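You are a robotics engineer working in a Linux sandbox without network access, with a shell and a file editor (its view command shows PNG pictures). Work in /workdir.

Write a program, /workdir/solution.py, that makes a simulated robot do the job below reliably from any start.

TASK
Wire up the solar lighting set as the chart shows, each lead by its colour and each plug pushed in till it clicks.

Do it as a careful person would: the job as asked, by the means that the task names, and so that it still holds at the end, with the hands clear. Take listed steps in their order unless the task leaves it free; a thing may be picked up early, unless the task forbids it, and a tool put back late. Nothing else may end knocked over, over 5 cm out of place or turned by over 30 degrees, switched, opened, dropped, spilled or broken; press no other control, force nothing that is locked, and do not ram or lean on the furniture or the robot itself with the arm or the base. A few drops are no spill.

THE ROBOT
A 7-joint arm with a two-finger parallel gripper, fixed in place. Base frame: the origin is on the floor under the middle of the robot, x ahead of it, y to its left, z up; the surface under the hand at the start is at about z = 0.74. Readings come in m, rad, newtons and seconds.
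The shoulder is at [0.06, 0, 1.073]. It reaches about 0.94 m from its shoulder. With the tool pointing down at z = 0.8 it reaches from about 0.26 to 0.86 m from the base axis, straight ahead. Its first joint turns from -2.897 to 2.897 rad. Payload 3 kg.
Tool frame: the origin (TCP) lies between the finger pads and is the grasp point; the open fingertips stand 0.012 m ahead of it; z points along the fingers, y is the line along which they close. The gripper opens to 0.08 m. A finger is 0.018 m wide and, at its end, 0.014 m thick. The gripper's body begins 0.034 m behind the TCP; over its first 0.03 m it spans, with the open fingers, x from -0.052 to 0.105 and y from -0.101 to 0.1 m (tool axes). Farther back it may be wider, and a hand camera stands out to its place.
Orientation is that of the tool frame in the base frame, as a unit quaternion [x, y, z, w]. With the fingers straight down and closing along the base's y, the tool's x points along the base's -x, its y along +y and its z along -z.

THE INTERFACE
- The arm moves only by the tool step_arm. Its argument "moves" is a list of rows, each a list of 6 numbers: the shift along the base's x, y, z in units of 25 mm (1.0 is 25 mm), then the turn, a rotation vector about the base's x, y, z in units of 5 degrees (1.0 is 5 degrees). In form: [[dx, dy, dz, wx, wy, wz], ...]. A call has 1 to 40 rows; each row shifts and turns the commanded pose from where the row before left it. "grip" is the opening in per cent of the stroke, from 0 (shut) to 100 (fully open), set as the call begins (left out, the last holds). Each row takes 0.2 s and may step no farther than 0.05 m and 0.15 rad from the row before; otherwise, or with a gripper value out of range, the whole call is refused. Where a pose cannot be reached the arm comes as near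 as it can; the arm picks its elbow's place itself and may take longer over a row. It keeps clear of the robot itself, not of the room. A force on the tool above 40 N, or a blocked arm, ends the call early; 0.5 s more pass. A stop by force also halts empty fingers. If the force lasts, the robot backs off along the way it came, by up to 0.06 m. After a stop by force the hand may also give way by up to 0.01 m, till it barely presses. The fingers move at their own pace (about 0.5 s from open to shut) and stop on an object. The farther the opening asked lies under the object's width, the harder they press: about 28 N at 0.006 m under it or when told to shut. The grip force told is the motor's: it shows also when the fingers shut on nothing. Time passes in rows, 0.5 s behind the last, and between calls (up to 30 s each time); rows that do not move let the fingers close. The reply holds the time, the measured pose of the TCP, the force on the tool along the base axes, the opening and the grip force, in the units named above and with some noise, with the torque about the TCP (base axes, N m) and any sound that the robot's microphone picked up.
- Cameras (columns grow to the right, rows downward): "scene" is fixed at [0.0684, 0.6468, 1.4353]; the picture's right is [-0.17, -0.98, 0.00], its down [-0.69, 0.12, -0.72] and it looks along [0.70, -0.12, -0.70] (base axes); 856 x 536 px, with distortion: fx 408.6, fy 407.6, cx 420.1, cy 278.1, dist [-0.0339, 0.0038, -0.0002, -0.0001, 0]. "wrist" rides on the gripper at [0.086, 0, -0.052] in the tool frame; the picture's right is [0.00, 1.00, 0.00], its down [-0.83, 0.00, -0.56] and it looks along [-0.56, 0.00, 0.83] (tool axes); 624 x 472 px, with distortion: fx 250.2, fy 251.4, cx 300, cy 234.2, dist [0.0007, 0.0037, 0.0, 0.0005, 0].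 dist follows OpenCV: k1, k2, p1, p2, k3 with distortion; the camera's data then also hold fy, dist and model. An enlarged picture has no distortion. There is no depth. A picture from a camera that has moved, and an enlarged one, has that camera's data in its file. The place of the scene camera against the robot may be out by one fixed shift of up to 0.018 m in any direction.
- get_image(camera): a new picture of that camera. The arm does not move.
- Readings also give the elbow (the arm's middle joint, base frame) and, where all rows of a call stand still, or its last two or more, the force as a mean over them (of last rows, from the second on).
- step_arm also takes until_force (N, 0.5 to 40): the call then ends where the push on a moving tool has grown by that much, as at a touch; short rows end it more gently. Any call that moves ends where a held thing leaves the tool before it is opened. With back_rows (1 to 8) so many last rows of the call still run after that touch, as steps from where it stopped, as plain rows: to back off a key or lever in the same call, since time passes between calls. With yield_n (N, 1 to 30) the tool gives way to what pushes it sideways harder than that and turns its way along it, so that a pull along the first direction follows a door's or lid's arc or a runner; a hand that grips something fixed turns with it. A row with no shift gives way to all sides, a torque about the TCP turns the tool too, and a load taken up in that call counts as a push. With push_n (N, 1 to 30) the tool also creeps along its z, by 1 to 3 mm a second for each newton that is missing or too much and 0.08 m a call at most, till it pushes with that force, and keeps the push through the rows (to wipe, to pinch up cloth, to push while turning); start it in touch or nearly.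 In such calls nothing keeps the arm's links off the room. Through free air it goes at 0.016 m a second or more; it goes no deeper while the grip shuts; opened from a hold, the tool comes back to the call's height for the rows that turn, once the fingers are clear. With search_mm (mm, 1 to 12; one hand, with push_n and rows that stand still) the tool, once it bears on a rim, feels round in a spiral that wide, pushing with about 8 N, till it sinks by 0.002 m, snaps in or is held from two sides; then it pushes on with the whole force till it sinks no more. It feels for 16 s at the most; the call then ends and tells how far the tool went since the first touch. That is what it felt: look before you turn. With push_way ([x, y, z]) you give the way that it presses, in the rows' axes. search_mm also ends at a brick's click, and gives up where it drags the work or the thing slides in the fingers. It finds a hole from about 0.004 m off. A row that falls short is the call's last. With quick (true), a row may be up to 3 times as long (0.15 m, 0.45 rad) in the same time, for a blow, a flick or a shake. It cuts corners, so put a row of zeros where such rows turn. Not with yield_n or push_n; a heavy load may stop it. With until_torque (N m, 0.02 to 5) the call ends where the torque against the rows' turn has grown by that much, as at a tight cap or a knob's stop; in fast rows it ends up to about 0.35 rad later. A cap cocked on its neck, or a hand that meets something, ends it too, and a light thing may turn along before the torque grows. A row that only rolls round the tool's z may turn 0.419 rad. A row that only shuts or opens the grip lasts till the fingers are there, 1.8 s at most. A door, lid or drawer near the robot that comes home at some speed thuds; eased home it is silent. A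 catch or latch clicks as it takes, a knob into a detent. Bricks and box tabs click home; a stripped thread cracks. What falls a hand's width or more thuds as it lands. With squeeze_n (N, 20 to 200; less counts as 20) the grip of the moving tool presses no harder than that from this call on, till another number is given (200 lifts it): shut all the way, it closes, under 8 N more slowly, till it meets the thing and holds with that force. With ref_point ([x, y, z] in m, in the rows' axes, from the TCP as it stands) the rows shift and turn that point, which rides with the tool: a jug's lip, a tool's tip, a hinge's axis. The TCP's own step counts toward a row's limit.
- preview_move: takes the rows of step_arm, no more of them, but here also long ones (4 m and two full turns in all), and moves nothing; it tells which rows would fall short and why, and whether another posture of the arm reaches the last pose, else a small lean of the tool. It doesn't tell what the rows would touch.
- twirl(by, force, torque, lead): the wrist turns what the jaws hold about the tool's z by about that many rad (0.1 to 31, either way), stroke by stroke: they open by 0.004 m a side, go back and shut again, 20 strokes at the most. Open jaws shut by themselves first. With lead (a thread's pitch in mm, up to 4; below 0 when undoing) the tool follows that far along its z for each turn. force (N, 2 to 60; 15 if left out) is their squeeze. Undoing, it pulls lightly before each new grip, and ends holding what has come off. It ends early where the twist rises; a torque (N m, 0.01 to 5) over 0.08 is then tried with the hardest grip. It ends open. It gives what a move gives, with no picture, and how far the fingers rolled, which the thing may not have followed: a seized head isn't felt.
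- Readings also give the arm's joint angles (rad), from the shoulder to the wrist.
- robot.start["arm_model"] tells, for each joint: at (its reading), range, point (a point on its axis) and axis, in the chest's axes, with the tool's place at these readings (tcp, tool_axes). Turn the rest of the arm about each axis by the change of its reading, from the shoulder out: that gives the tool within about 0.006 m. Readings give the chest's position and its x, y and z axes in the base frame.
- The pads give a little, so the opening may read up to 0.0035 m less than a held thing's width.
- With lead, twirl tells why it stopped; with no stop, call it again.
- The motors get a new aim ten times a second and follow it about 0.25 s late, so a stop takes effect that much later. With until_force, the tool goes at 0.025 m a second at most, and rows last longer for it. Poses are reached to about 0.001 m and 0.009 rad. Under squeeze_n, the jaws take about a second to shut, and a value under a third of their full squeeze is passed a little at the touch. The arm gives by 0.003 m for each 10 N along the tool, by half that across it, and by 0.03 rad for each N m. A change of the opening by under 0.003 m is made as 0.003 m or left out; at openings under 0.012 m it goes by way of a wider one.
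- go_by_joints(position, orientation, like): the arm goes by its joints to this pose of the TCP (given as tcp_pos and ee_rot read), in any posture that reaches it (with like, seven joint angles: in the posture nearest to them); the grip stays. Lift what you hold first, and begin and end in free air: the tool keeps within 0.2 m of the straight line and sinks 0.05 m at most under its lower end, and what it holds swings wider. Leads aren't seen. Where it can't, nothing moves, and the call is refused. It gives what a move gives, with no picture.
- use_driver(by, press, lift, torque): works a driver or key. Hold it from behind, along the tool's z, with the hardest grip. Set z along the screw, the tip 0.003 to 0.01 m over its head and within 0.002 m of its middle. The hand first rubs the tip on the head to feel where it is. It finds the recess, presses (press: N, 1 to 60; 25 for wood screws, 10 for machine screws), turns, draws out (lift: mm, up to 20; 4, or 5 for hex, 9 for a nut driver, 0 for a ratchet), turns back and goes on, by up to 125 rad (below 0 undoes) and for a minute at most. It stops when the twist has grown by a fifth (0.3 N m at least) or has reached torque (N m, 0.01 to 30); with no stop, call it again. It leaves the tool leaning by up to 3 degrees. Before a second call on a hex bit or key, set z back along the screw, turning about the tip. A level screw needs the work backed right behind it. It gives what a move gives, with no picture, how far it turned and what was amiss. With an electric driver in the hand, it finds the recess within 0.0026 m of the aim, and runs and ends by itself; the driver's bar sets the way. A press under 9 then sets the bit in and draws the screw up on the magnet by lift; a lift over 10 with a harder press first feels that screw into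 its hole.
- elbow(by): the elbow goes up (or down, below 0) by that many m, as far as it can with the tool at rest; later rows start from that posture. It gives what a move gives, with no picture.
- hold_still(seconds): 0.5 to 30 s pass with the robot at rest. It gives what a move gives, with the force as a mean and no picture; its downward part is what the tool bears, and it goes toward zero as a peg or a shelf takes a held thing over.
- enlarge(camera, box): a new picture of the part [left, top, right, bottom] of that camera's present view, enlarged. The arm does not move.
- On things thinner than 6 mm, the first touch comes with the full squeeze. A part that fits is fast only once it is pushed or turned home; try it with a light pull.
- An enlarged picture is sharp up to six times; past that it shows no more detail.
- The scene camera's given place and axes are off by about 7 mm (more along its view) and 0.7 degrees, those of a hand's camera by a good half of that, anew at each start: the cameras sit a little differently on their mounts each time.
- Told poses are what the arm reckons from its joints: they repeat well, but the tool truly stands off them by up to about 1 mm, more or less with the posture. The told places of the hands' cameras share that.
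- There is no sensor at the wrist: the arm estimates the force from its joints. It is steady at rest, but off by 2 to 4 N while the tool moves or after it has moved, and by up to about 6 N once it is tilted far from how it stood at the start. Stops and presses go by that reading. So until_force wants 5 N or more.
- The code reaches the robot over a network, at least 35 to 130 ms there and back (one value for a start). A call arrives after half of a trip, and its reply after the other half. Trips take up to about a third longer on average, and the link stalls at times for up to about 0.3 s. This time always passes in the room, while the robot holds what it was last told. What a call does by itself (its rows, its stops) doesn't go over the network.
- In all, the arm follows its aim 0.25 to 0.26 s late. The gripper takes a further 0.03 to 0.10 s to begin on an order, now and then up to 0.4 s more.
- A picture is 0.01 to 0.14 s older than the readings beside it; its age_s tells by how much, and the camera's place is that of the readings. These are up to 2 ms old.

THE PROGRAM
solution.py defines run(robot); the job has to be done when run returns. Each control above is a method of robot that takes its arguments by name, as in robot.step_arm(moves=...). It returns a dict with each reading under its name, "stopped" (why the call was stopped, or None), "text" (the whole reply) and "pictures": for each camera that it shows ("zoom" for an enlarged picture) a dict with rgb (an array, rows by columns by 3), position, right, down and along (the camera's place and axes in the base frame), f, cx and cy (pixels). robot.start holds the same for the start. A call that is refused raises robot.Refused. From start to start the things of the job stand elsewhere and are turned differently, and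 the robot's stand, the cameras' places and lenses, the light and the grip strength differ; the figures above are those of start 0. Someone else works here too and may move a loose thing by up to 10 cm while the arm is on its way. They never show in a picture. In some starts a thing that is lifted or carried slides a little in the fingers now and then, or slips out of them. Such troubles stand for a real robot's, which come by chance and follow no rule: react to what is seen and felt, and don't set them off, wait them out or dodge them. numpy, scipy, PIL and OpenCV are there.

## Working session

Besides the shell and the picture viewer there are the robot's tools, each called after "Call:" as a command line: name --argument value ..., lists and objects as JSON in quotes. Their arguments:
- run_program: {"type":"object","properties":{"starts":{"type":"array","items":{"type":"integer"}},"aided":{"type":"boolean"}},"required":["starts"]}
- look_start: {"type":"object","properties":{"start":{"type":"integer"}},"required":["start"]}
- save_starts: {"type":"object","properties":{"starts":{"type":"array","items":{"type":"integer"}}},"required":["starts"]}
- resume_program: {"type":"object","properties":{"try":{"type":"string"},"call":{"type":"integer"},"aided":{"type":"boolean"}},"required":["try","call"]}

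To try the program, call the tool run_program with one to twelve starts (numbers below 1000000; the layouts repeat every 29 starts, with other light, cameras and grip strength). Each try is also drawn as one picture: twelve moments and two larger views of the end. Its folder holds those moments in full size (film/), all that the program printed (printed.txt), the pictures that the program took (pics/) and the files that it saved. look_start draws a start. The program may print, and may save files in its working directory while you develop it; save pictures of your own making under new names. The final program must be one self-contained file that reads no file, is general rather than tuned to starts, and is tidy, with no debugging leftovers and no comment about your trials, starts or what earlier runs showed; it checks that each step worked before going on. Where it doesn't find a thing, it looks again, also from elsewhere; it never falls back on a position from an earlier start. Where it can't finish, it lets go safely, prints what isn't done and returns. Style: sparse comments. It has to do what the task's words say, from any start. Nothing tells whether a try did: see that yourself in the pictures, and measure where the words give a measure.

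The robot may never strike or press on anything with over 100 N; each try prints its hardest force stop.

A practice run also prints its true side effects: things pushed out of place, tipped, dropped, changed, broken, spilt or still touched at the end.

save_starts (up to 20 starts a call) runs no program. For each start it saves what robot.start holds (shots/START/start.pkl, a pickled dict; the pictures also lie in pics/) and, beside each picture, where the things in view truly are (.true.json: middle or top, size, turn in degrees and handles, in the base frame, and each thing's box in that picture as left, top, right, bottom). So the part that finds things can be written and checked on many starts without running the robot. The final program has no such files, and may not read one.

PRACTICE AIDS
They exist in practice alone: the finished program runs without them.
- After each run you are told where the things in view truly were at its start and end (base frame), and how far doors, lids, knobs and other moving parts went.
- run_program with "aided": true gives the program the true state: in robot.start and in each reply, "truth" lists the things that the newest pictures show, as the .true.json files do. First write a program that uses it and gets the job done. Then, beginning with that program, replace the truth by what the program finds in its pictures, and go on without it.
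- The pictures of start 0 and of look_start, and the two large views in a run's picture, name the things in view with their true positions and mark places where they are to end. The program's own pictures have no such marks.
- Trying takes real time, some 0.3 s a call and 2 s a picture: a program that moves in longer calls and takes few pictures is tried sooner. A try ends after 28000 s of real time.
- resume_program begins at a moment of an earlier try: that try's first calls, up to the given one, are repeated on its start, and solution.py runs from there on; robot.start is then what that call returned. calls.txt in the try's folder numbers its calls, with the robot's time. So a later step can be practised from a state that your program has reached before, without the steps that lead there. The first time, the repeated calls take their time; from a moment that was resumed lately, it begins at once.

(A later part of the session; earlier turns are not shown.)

Call:
run_program --starts '[215,216,217,218,219,220,221,222,223,224,225,226]' --aided false

```text
start 215: the program ran to its end; ended at 630 s after 337 calls; force stops 0; side effects: none; picture: runs/033_start215/film.png
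truly, at the start (base frame, m): yellow lead middle [0.574, -0.086, 0.744]; yellow plug middle [0.686, -0.105, 0.746], turned -115.0 degrees; yellow plug middle [0.645, -0.17, 0.746], turned -120.0 degrees; yellow lead middle [0.501, 0.246, 0.743]; yellow plug middle [0.603, 0.294, 0.746], turned -86.0 degrees; yellow plug middle [0.609, 0.214, 0.746], turned -86.0 degrees; red lead middle [0.518, 0.088, 0.744]; red plug middle [0.601, 0.174, 0.746], turned -65.0 degrees; red plug middle [0.625, 0.092, 0.747], turned -60.0 degrees; white lead middle [0.494, -0.272, 0.743]; white plug middle [0.604, -0.248, 0.746], turned -99.0 degrees; white plug middle [0.592, -0.327, 0.746], turned -99.0 degrees; white lead middle [0.566, 0.005, 0.745]; white plug middle [0.681, 0.04, 0.746], turned -92.0 degrees; white plug middle [0.661, -0.037, 0.746], turned -88.0 degrees
truly, at the end (base frame, m): yellow lead middle [0.622, 0.127, 0.76]; yellow plug middle [0.726, 0.168, 0.779], turned -90.0 degrees; yellow plug middle [0.726, 0.09, 0.78], turned -90.0 degrees; yellow lead middle [0.624, 0.262, 0.76]; yellow plug middle [0.726, 0.295, 0.78], turned -91.0 degrees; yellow plug middle [0.726, 0.212, 0.78], turned -90.0 degrees; red lead middle [0.626, -0.035, 0.759]; red plug middle [0.726, 0.04, 0.78], turned -90.0 degrees; red plug middle [0.726, -0.11, 0.78], turned -90.0 degrees; white lead middle [0.623, -0.276, 0.76]; white plug middle [0.726, -0.242, 0.78], turned -90.0 degrees; white plug middle [0.726, -0.315, 0.78], turned -90.0 degrees; white lead middle [0.656, -0.105, 0.767]; white plug middle [0.725, -0.01, 0.779], turned 90.0 degrees; white plug middle [0.726, -0.198, 0.78], turned 90.0 degrees
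All five leads are wired as the chart shows.

start 216: the program ran to its end; ended at 553 s after 309 calls; force stops 0; side effects: none; picture: runs/033_start216/film.png
truly, at the start (base frame, m): yellow lead middle [0.559, 0.3, 0.743]; yellow plug middle [0.645, 0.374, 0.746], turned -70.0 degrees; yellow plug middle [0.672, 0.299, 0.746], turned -70.0 degrees; yellow lead middle [0.262, 0.591, 0.743]; yellow plug middle [0.322, 0.686, 0.746], turned -53.0 degrees; yellow plug middle [0.37, 0.623, 0.746], turned -53.0 degrees; red lead middle [0.433, 0.435, 0.745]; red plug middle [0.47, 0.54, 0.746], turned -40.0 degrees; red plug middle [0.51, 0.505, 0.747], turned -28.0 degrees; white lead middle [0.646, 0.164, 0.743]; white plug middle [0.707, 0.259, 0.746], turned -54.0 degrees; white plug middle [0.755, 0.195, 0.746], turned -54.0 degrees; white lead middle [0.46, 0.396, 0.743]; white plug middle [0.559, 0.45, 0.746], turned -82.0 degrees; white plug middle [0.57, 0.371, 0.746], turned -82.0 degrees
truly, at the end (base frame, m): yellow lead middle [0.456, 0.494, 0.759]; yellow plug middle [0.501, 0.596, 0.78], turned -45.0 degrees; yellow plug middle [0.556, 0.541, 0.779], turned -45.0 degrees; yellow lead middle [0.369, 0.583, 0.76]; yellow plug middle [0.411, 0.686, 0.78], turned -45.0 degrees; yellow plug middle [0.469, 0.628, 0.78], turned -45.0 degrees; red lead middle [0.579, 0.379, 0.759]; red plug middle [0.591, 0.506, 0.78], turned -45.0 degrees; red plug middle [0.697, 0.4, 0.78], turned -45.0 degrees; white lead middle [0.741, 0.21, 0.759]; white plug middle [0.79, 0.306, 0.779], turned -45.0 degrees; white plug middle [0.842, 0.255, 0.78], turned -46.0 degrees; white lead middle [0.624, 0.338, 0.758]; white plug middle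 [0.626, 0.471, 0.78], turned -45.0 degrees; white plug middle [0.759, 0.338, 0.78], turned -45.0 degrees
All five leads are wired as the chart shows.

start 217: the program ran to its end; ended at 670 s after 351 calls; force stops 0; side effects: none; picture: runs/033_start217/film.png
truly, at the start (base frame, m): yellow lead middle [0.574, -0.186, 0.743]; yellow plug middle [0.687, -0.187, 0.746], turned -111.0 degrees; yellow plug middle [0.658, -0.261, 0.746], turned -111.0 degrees; yellow lead middle [0.554, 0.209, 0.743]; yellow plug middle [0.659, 0.25, 0.746], turned -89.0 degrees; yellow plug middle [0.66, 0.171, 0.746], turned -89.0 degrees; red lead middle [0.571, 0.026, 0.743]; red plug middle [0.651, 0.105, 0.746], turned -65.0 degrees; red plug middle [0.683, 0.032, 0.746], turned -65.0 degrees; white lead middle [0.537, -0.38, 0.743]; white plug middle [0.635, -0.325, 0.746], turned -81.0 degrees; white plug middle [0.647, -0.404, 0.746], turned -81.0 degrees; white lead middle [0.517, -0.022, 0.744]; white plug middle [0.623, 0.021, 0.746], turned -86.0 degrees; white plug middle [0.62, -0.06, 0.746], turned -89.0 degrees
truly, at the end (base frame, m): yellow lead middle [0.622, 0.029, 0.76]; yellow plug middle [0.726, 0.068, 0.78], turned -90.0 degrees; yellow plug middle [0.726, -0.01, 0.78], turned -90.0 degrees; yellow lead middle [0.623, 0.152, 0.759]; yellow plug middle [0.726, 0.195, 0.78], turned -91.0 degrees; yellow plug middle [0.726, 0.112, 0.78], turned -90.0 degrees; red lead middle [0.629, -0.135, 0.754]; red plug middle [0.726, -0.06, 0.78], turned -90.0 degrees; red plug middle [0.726, -0.21, 0.78], turned -90.0 degrees; white lead middle [0.623, -0.381, 0.759]; white plug middle [0.726, -0.342, 0.78], turned -90.0 degrees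; white plug middle [0.726, -0.415, 0.78], turned -90.0 degrees; white lead middle [0.63, -0.205, 0.76]; white plug middle [0.726, -0.11, 0.78], turned -90.0 degrees; white plug middle [0.726, -0.298, 0.78], turned -90.0 degrees
All five leads are wired as the chart shows.

start 218: the program ran to its end; ended at 617 s after 322 calls; force stops 0; side effects: none; picture: runs/033_start218/film.png
truly, at the start (base frame, m): yellow lead middle [0.464, -0.044, 0.743]; yellow plug middle [0.577, -0.051, 0.746], turned -114.0 degrees; yellow plug middle [0.544, -0.124, 0.746], turned -114.0 degrees; yellow lead middle [0.508, 0.28, 0.743]; yellow plug middle [0.62, 0.292, 0.746], turned -105.0 degrees; yellow plug middle [0.6, 0.214, 0.746], turned -105.0 degrees; red lead middle [0.578, 0.091, 0.743]; red plug middle [0.662, 0.165, 0.746], turned -70.0 degrees; red plug middle [0.69, 0.09, 0.746], turned -70.0 degrees; white lead middle [0.531, -0.318, 0.743]; white plug middle [0.63, -0.264, 0.746], turned -82.0 degrees; white plug middle [0.64, -0.343, 0.746], turned -82.0 degrees; white lead middle [0.547, -0.062, 0.744]; white plug middle [0.646, -0.026, 0.746], turned -85.0 degrees; white plug middle [0.653, -0.105, 0.746], turned -85.0 degrees
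truly, at the end (base frame, m): yellow lead middle [0.622, 0.077, 0.76]; yellow plug middle [0.726, 0.118, 0.78], turned -90.0 degrees; yellow plug middle [0.726, 0.04, 0.78], turned -90.0 degrees; yellow lead middle [0.623, 0.202, 0.76]; yellow plug middle [0.726, 0.245, 0.78], turned -90.0 degrees; yellow plug middle [0.726, 0.162, 0.78], turned -90.0 degrees; red lead middle [0.625, -0.084, 0.759]; red plug middle [0.726, -0.01, 0.779], turned -90.0 degrees; red plug middle [0.726, -0.16, 0.78], turned -90.0 degrees; white lead middle [0.623, -0.331, 0.759]; white plug middle [0.726, -0.292, 0.78], turned -90.0 degrees; white plug middle [0.726, -0.365, 0.78], turned -90.0 degrees; white lead middle [0.63, -0.152, 0.76]; white plug middle [0.726, -0.06, 0.78], turned -90.0 degrees; white plug middle [0.726, -0.248, 0.78], turned -90.0 degrees
All five leads are wired as the chart shows.

start 219: the program ran to its end; ended at 536 s after 302 calls; force stops 0; side effects: none; picture: runs/033_start219/film.png
truly, at the start (base frame, m): yellow lead middle [0.521, -0.404, 0.743]; yellow plug middle [0.582, -0.305, 0.747], turned -50.0 degrees; yellow plug middle [0.631, -0.38, 0.746], turned -56.0 degrees; yellow lead middle [0.584, 0.115, 0.743]; yellow plug middle [0.682, 0.171, 0.746], turned -81.0 degrees; yellow plug middle [0.694, 0.092, 0.746], turned -81.0 degrees; red lead middle [0.496, -0.166, 0.743]; red plug middle [0.599, -0.121, 0.746], turned -87.0 degrees; red plug middle [0.603, -0.201, 0.746], turned -87.0 degrees; white lead middle [0.581, -0.547, 0.743]; white plug middle [0.642, -0.452, 0.746], turned -54.0 degrees; white plug middle [0.689, -0.517, 0.746], turned -54.0 degrees; white lead middle [0.583, -0.281, 0.743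]; white plug middle [0.692, -0.252, 0.746], turned -96.0 degrees; white plug middle [0.684, -0.331, 0.746], turned -95.0 degrees
truly, at the end (base frame, m): yellow lead middle [0.622, -0.069, 0.76]; yellow plug middle [0.726, -0.032, 0.78], turned -90.0 degrees; yellow plug middle [0.726, -0.11, 0.78], turned -90.0 degrees; yellow lead middle [0.623, 0.052, 0.759]; yellow plug middle [0.726, 0.095, 0.78], turned -91.0 degrees; yellow plug middle [0.726, 0.012, 0.78], turned -90.0 degrees; red lead middle [0.626, -0.233, 0.759]; red plug middle [0.726, -0.16, 0.78], turned -90.0 degrees; red plug middle [0.726, -0.31, 0.78], turned -90.0 degrees; white lead middle [0.623, -0.483, 0.759]; white plug middle [0.726, -0.442, 0.78], turned -90.0 degrees; white plug middle [0.726, -0.515, 0.78], turned -90.0 degrees; white lead middle [0.63, -0.303, 0.759]; white plug middle [0.725, -0.21, 0.779], turned -89.0 degrees; white plug middle [0.726, -0.398, 0.78], turned -90.0 degrees
All five leads are wired as the chart shows.

start 220: the program ran to its end; ended at 593 s after 326 calls; force stops 0; side effects: none; picture: runs/033_start220/film.png
truly, at the start (base frame, m): yellow lead middle [0.449, -0.252, 0.745]; yellow plug middle [0.565, -0.2, 0.746], turned -75.0 degrees; yellow plug middle [0.537, -0.27, 0.748], turned -73.0 degrees; yellow lead middle [0.507, -0.013, 0.744]; yellow plug middle [0.617, 0.028, 0.746], turned -86.0 degrees; yellow plug middle [0.609, -0.051, 0.746], turned -89.0 degrees; red lead middle [0.556, -0.025, 0.744]; red plug middle [0.666, -0.017, 0.746], turned -104.0 degrees; red plug middle [0.648, -0.092, 0.746], turned -108.0 degrees; white lead middle [0.535, -0.345, 0.743]; white plug middle [0.647, -0.345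, 0.746], turned -110.0 degrees; white plug middle [0.619, -0.419, 0.746], turned -111.0 degrees; white lead middle [0.495, -0.137, 0.744]; white plug middle [0.635, -0.152, 0.746], turned -110.0 degrees; white plug middle [0.492, -0.264, 0.747], turned -156.0 degrees
truly, at the end (base frame, m): yellow lead middle [0.622, -0.068, 0.76]; yellow plug middle [0.726, -0.032, 0.779], turned -90.0 degrees; yellow plug middle [0.726, -0.11, 0.78], turned -90.0 degrees; yellow lead middle [0.623, 0.056, 0.76]; yellow plug middle [0.726, 0.095, 0.78], turned -90.0 degrees; yellow plug middle [0.726, 0.012, 0.78], turned -90.0 degrees; red lead middle [0.628, -0.225, 0.76]; red plug middle [0.726, -0.16, 0.78], turned -90.0 degrees; red plug middle [0.726, -0.31, 0.779], turned -90.0 degrees; white lead middle [0.623, -0.482, 0.76]; white plug middle [0.726, -0.442, 0.78], turned -90.0 degrees; white plug middle [0.726, -0.515, 0.78], turned -89.0 degrees; white lead middle [0.63, -0.302, 0.758]; white plug middle [0.726, -0.21, 0.779], turned -90.0 degrees; white plug middle [0.726, -0.398, 0.78], turned -90.0 degrees
All five leads are wired as the chart shows.

start 221: the program ran to its end; ended at 583 s after 319 calls; force stops 0; side effects: none; picture: runs/033_start221/film.png
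truly, at the start (base frame, m): yellow lead middle [0.528, -0.367, 0.743]; yellow plug middle [0.631, -0.323, 0.746], turned -87.0 degrees; yellow plug middle [0.635, -0.402, 0.746], turned -87.0 degrees; yellow lead middle [0.487, 0.035, 0.743]; yellow plug middle [0.581, 0.097, 0.746], turned -77.0 degrees; yellow plug middle [0.598, 0.019, 0.746], turned -77.0 degrees; red lead middle [0.581, -0.037, 0.743]; red plug middle [0.685, 0.012, 0.746], turned -89.0 degrees; red plug middle [0.686, -0.067, 0.746], turned -89.0 degrees; white lead middle [0.462, -0.471, 0.743]; white plug middle [0.569, -0.437, 0.746], turned -93.0 degrees; white plug middle [0.564, -0.517, 0.746], turned -93.0 degrees; white lead middle [0.566, -0.235, 0.743]; white plug middle [0.669, -0.19, 0.746], turned -87.0 degrees; white plug middle [0.673, -0.27, 0.746], turned -87.0 degrees
truly, at the end (base frame, m): yellow lead middle [0.627, -0.07, 0.76]; yellow plug middle [0.726, -0.032, 0.78], turned -90.0 degrees; yellow plug middle [0.726, -0.11, 0.78], turned -90.0 degrees; yellow lead middle [0.623, 0.052, 0.76]; yellow plug middle [0.726, 0.095, 0.78], turned -90.0 degrees; yellow plug middle [0.726, 0.012, 0.78], turned -90.0 degrees; red lead middle [0.627, -0.24, 0.759]; red plug middle [0.726, -0.16, 0.78], turned -89.0 degrees; red plug middle [0.726, -0.31, 0.78], turned -90.0 degrees; white lead middle [0.623, -0.486, 0.759]; white plug middle [0.726, -0.442, 0.78], turned -90.0 degrees; white plug middle [0.726, -0.515, 0.78], turned -89.0 degrees; white lead middle [0.63, -0.303, 0.758]; white plug middle [0.726, -0.21, 0.78], turned -90.0 degrees; white plug middle [0.726, -0.398, 0.78], turned -90.0 degrees
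All five leads are wired as the chart shows.

start 222: the program ran to its end; ended at 716 s after 394 calls; force stops 0; side effects: none; picture: runs/033_start222/film.png
truly, at the start (base frame, m): yellow lead middle [0.557, 0.319, 0.743]; yellow plug middle [0.603, 0.422, 0.746], turned -45.0 degrees; yellow plug middle [0.66, 0.366, 0.746], turned -45.0 degrees; yellow lead middle [0.223, 0.643, 0.743]; yellow plug middle [0.299, 0.726, 0.746], turned -63.0 degrees; yellow plug middle [0.335, 0.655, 0.746], turned -63.0 degrees; red lead middle [0.372, 0.505, 0.743]; red plug middle [0.413, 0.61, 0.746], turned -42.0 degrees; red plug middle [0.472, 0.556, 0.746], turned -42.0 degrees; white lead middle [0.59, 0.182, 0.743]; white plug middle [0.643, 0.281, 0.746], turned -49.0 degrees; white plug middle [0.695, 0.221, 0.746], turned -49.0 degrees; white lead middle [0.447, 0.428, 0.743]; white plug middle [0.519, 0.515, 0.746], turned -60.0 degrees; white plug middle [0.558, 0.446, 0.746], turned -60.0 degrees
truly, at the end (base frame, m): yellow lead middle [0.427, 0.53, 0.754]; yellow plug middle [0.465, 0.632, 0.78], turned -45.0 degrees; yellow plug middle [0.52, 0.577, 0.78], turned -45.0 degrees; yellow lead middle [0.33, 0.622, 0.759]; yellow plug middle [0.375, 0.722, 0.78], turned -46.0 degrees; yellow plug middle [0.434, 0.663, 0.779], turned -46.0 degrees; red lead middle [0.54, 0.416, 0.76]; red plug middle [0.556, 0.541, 0.78], turned -45.0 degrees; red plug middle [0.662, 0.435, 0.78], turned -45.0 degrees; white lead middle [0.71, 0.241, 0.76]; white plug middle [0.755, 0.342, 0.78], turned -44.0 degrees; white plug middle [0.807, 0.29, 0.78], turned -45.0 degrees; white lead middle [0.59, 0.374, 0.758]; white plug middle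 [0.591, 0.506, 0.78], turned -45.0 degrees; white plug middle [0.724, 0.373, 0.779], turned -45.0 degrees
All five leads are wired as the chart shows.

start 223: the program ran to its end; ended at 561 s after 304 calls; force stops 0; side effects: none; picture: runs/033_start223/film.png
truly, at the start (base frame, m): yellow lead middle [0.481, -0.07, 0.744]; yellow plug middle [0.617, -0.063, 0.746], turned -95.0 degrees; yellow plug middle [0.545, -0.124, 0.746], turned -90.0 degrees; yellow lead middle [0.553, 0.297, 0.743]; yellow plug middle [0.664, 0.314, 0.746], turned -102.0 degrees; yellow plug middle [0.647, 0.236, 0.746], turned -102.0 degrees; red lead middle [0.546, 0.088, 0.743]; red plug middle [0.641, 0.147, 0.746], turned -79.0 degrees; red plug middle [0.656, 0.068, 0.746], turned -79.0 degrees; white lead middle [0.509, -0.266, 0.743]; white plug middle [0.621, -0.274, 0.746], turned -115.0 degrees; white plug middle [0.587, -0.346, 0.746], turned -115.0 degrees; white lead middle [0.529, -0.067, 0.743]; white plug middle [0.618, 0.004, 0.746], turned -73.0 degrees; white plug middle [0.641, -0.074, 0.746], turned -72.0 degrees
truly, at the end (base frame, m): yellow lead middle [0.623, 0.086, 0.759]; yellow plug middle [0.726, 0.118, 0.78], turned -90.0 degrees; yellow plug middle [0.726, 0.04, 0.779], turned -90.0 degrees; yellow lead middle [0.623, 0.202, 0.76]; yellow plug middle [0.726, 0.245, 0.78], turned -91.0 degrees; yellow plug middle [0.726, 0.162, 0.78], turned -90.0 degrees; red lead middle [0.625, -0.087, 0.759]; red plug middle [0.726, -0.01, 0.78], turned -90.0 degrees; red plug middle [0.726, -0.16, 0.78], turned -90.0 degrees; white lead middle [0.623, -0.327, 0.76]; white plug middle [0.726, -0.292, 0.78], turned -90.0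 degrees; white plug middle [0.726, -0.365, 0.78], turned -89.0 degrees; white lead middle [0.63, -0.156, 0.759]; white plug middle [0.726, -0.06, 0.78], turned -90.0 degrees; white plug middle [0.726, -0.248, 0.78], turned -90.0 degrees
All five leads are wired as the chart shows.

start 224: the program ran to its end; ended at 588 s after 334 calls; force stops 0; side effects: none; picture: runs/033_start224/film.png
truly, at the start (base frame, m): yellow lead middle [0.468, -0.199, 0.744]; yellow plug middle [0.569, -0.176, 0.746], turned -96.0 degrees; yellow plug middle [0.577, -0.235, 0.746], turned -94.0 degrees; yellow lead middle [0.522, 0.138, 0.743]; yellow plug middle [0.618, 0.197, 0.746], turned -79.0 degrees; yellow plug middle [0.633, 0.118, 0.746], turned -79.0 degrees; red lead middle [0.455, 0.01, 0.743]; red plug middle [0.567, -0.002, 0.746], turned -117.0 degrees; red plug middle [0.531, -0.073, 0.746], turned -117.0 degrees; white lead middle [0.469, -0.414, 0.743]; white plug middle [0.573, -0.369, 0.746], turned -87.0 degrees; white plug middle [0.576, -0.449, 0.746], turned -87.0 degrees; white lead middle [0.503, -0.176, 0.743]; white plug middle [0.598, -0.116, 0.746], turned -82.0 degrees; white plug middle [0.613, -0.195, 0.746], turned -78.0 degrees
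truly, at the end (base frame, m): yellow lead middle [0.58, -0.014, 0.777]; yellow plug middle [0.676, 0.018, 0.78], turned -90.0 degrees; yellow plug middle [0.676, -0.06, 0.78], turned -90.0 degrees; yellow lead middle [0.573, 0.102, 0.759]; yellow plug middle [0.676, 0.145, 0.78], turned -90.0 degrees; yellow plug middle [0.676, 0.062, 0.779], turned -90.0 degrees; red lead middle [0.576, -0.187, 0.759]; red plug middle [0.676, -0.11, 0.78], turned -90.0 degrees; red plug middle [0.676, -0.26, 0.78], turned -90.0 degrees; white lead middle [0.573, -0.431, 0.759]; white plug middle [0.676, -0.392, 0.78], turned -90.0 degrees; white plug middle [0.676, -0.465, 0.78], turned -90.0 degrees; white lead middle [0.58, -0.253, 0.758]; white plug middle [0.676, -0.16, 0.78], turned -90.0 degrees; white plug middle [0.676, -0.348, 0.78], turned -90.0 degrees
All five leads are wired as the chart shows.

start 225: the program ran to its end; ended at 739 s after 365 calls; force stops 0; side effects: none; picture: runs/033_start225/film.png
truly, at the start (base frame, m): yellow lead middle [0.502, -0.218, 0.743]; yellow plug middle [0.612, -0.196, 0.746], turned -99.0 degrees; yellow plug middle [0.599, -0.275, 0.746], turned -99.0 degrees; yellow lead middle [0.449, 0.035, 0.744]; yellow plug middle [0.519, 0.123, 0.746], turned -60.0 degrees; yellow plug middle [0.561, 0.052, 0.747], turned -61.0 degrees; red lead middle [0.535, 0.042, 0.749]; red plug middle [0.636, 0.078, 0.746], turned -105.0 degrees; red plug middle [0.616, 0.001, 0.746], turned -105.0 degrees; white lead middle [0.568, -0.408, 0.743]; white plug middle [0.667, -0.353, 0.746], turned -82.0 degrees; white plug middle [0.678, -0.432, 0.746], turned -82.0 degrees; white lead middle [0.573, -0.063, 0.743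]; white plug middle [0.685, -0.081, 0.746], turned -120.0 degrees; white plug middle [0.644, -0.15, 0.746], turned -120.0 degrees
truly, at the end (base frame, m): yellow lead middle [0.636, 0.029, 0.773]; yellow plug middle [0.726, 0.068, 0.78], turned -90.0 degrees; yellow plug middle [0.726, -0.01, 0.78], turned -90.0 degrees; yellow lead middle [0.628, 0.157, 0.763]; yellow plug middle [0.726, 0.195, 0.78], turned -91.0 degrees; yellow plug middle [0.726, 0.112, 0.78], turned -90.0 degrees; red lead middle [0.633, -0.149, 0.765]; red plug middle [0.726, -0.06, 0.78], turned -90.0 degrees; red plug middle [0.726, -0.21, 0.78], turned -90.0 degrees; white lead middle [0.623, -0.382, 0.76]; white plug middle [0.726, -0.342, 0.78], turned -90.0 degrees; white plug middle [0.726, -0.415, 0.78], turned -90.0 degrees; white lead middle [0.632, -0.204, 0.758]; white plug middle [0.726, -0.11, 0.78], turned -90.0 degrees; white plug middle [0.726, -0.298, 0.78], turned -90.0 degrees
All five leads are wired as the chart shows.

start 226: the program ran to its end; ended at 535 s after 300 calls; force stops 0; side effects: none; picture: runs/033_start226/film.png
truly, at the start (base frame, m): yellow lead middle [0.561, -0.226, 0.743]; yellow plug middle [0.664, -0.18, 0.746], turned -87.0 degrees; yellow plug middle [0.669, -0.26, 0.746], turned -87.0 degrees; yellow lead middle [0.556, 0.222, 0.743]; yellow plug middle [0.654, 0.279, 0.746], turned -81.0 degrees; yellow plug middle [0.667, 0.2, 0.746], turned -81.0 degrees; red lead middle [0.534, 0.121, 0.743]; red plug middle [0.64, 0.161, 0.746], turned -90.0 degrees; red plug middle [0.639, 0.081, 0.746], turned -90.0 degrees; white lead middle [0.559, -0.341, 0.743]; white plug middle [0.671, -0.336, 0.746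], turned -108.0 degrees; white plug middle [0.646, -0.411, 0.746], turned -108.0 degrees; white lead middle [0.575, -0.033, 0.743]; white plug middle [0.688, -0.033, 0.746], turned -110.0 degrees; white plug middle [0.66, -0.107, 0.746], turned -110.0 degrees
truly, at the end (base frame, m): yellow lead middle [0.622, 0.077, 0.761]; yellow plug middle [0.726, 0.118, 0.78], turned -90.0 degrees; yellow plug middle [0.726, 0.04, 0.78], turned -90.0 degrees; yellow lead middle [0.623, 0.201, 0.759]; yellow plug middle [0.726, 0.245, 0.78], turned -90.0 degrees; yellow plug middle [0.726, 0.162, 0.78], turned -90.0 degrees; red lead middle [0.628, -0.087, 0.764]; red plug middle [0.726, -0.01, 0.78], turned -89.0 degrees; red plug middle [0.726, -0.16, 0.78], turned -90.0 degrees; white lead middle [0.623, -0.326, 0.759]; white plug middle [0.726, -0.292, 0.78], turned -90.0 degrees; white plug middle [0.726, -0.365, 0.78], turned -90.0 degrees; white lead middle [0.63, -0.152, 0.759]; white plug middle [0.726, -0.06, 0.78], turned -90.0 degrees; white plug middle [0.726, -0.248, 0.78], turned -90.0 degrees
All five leads are wired as the chart shows.
```

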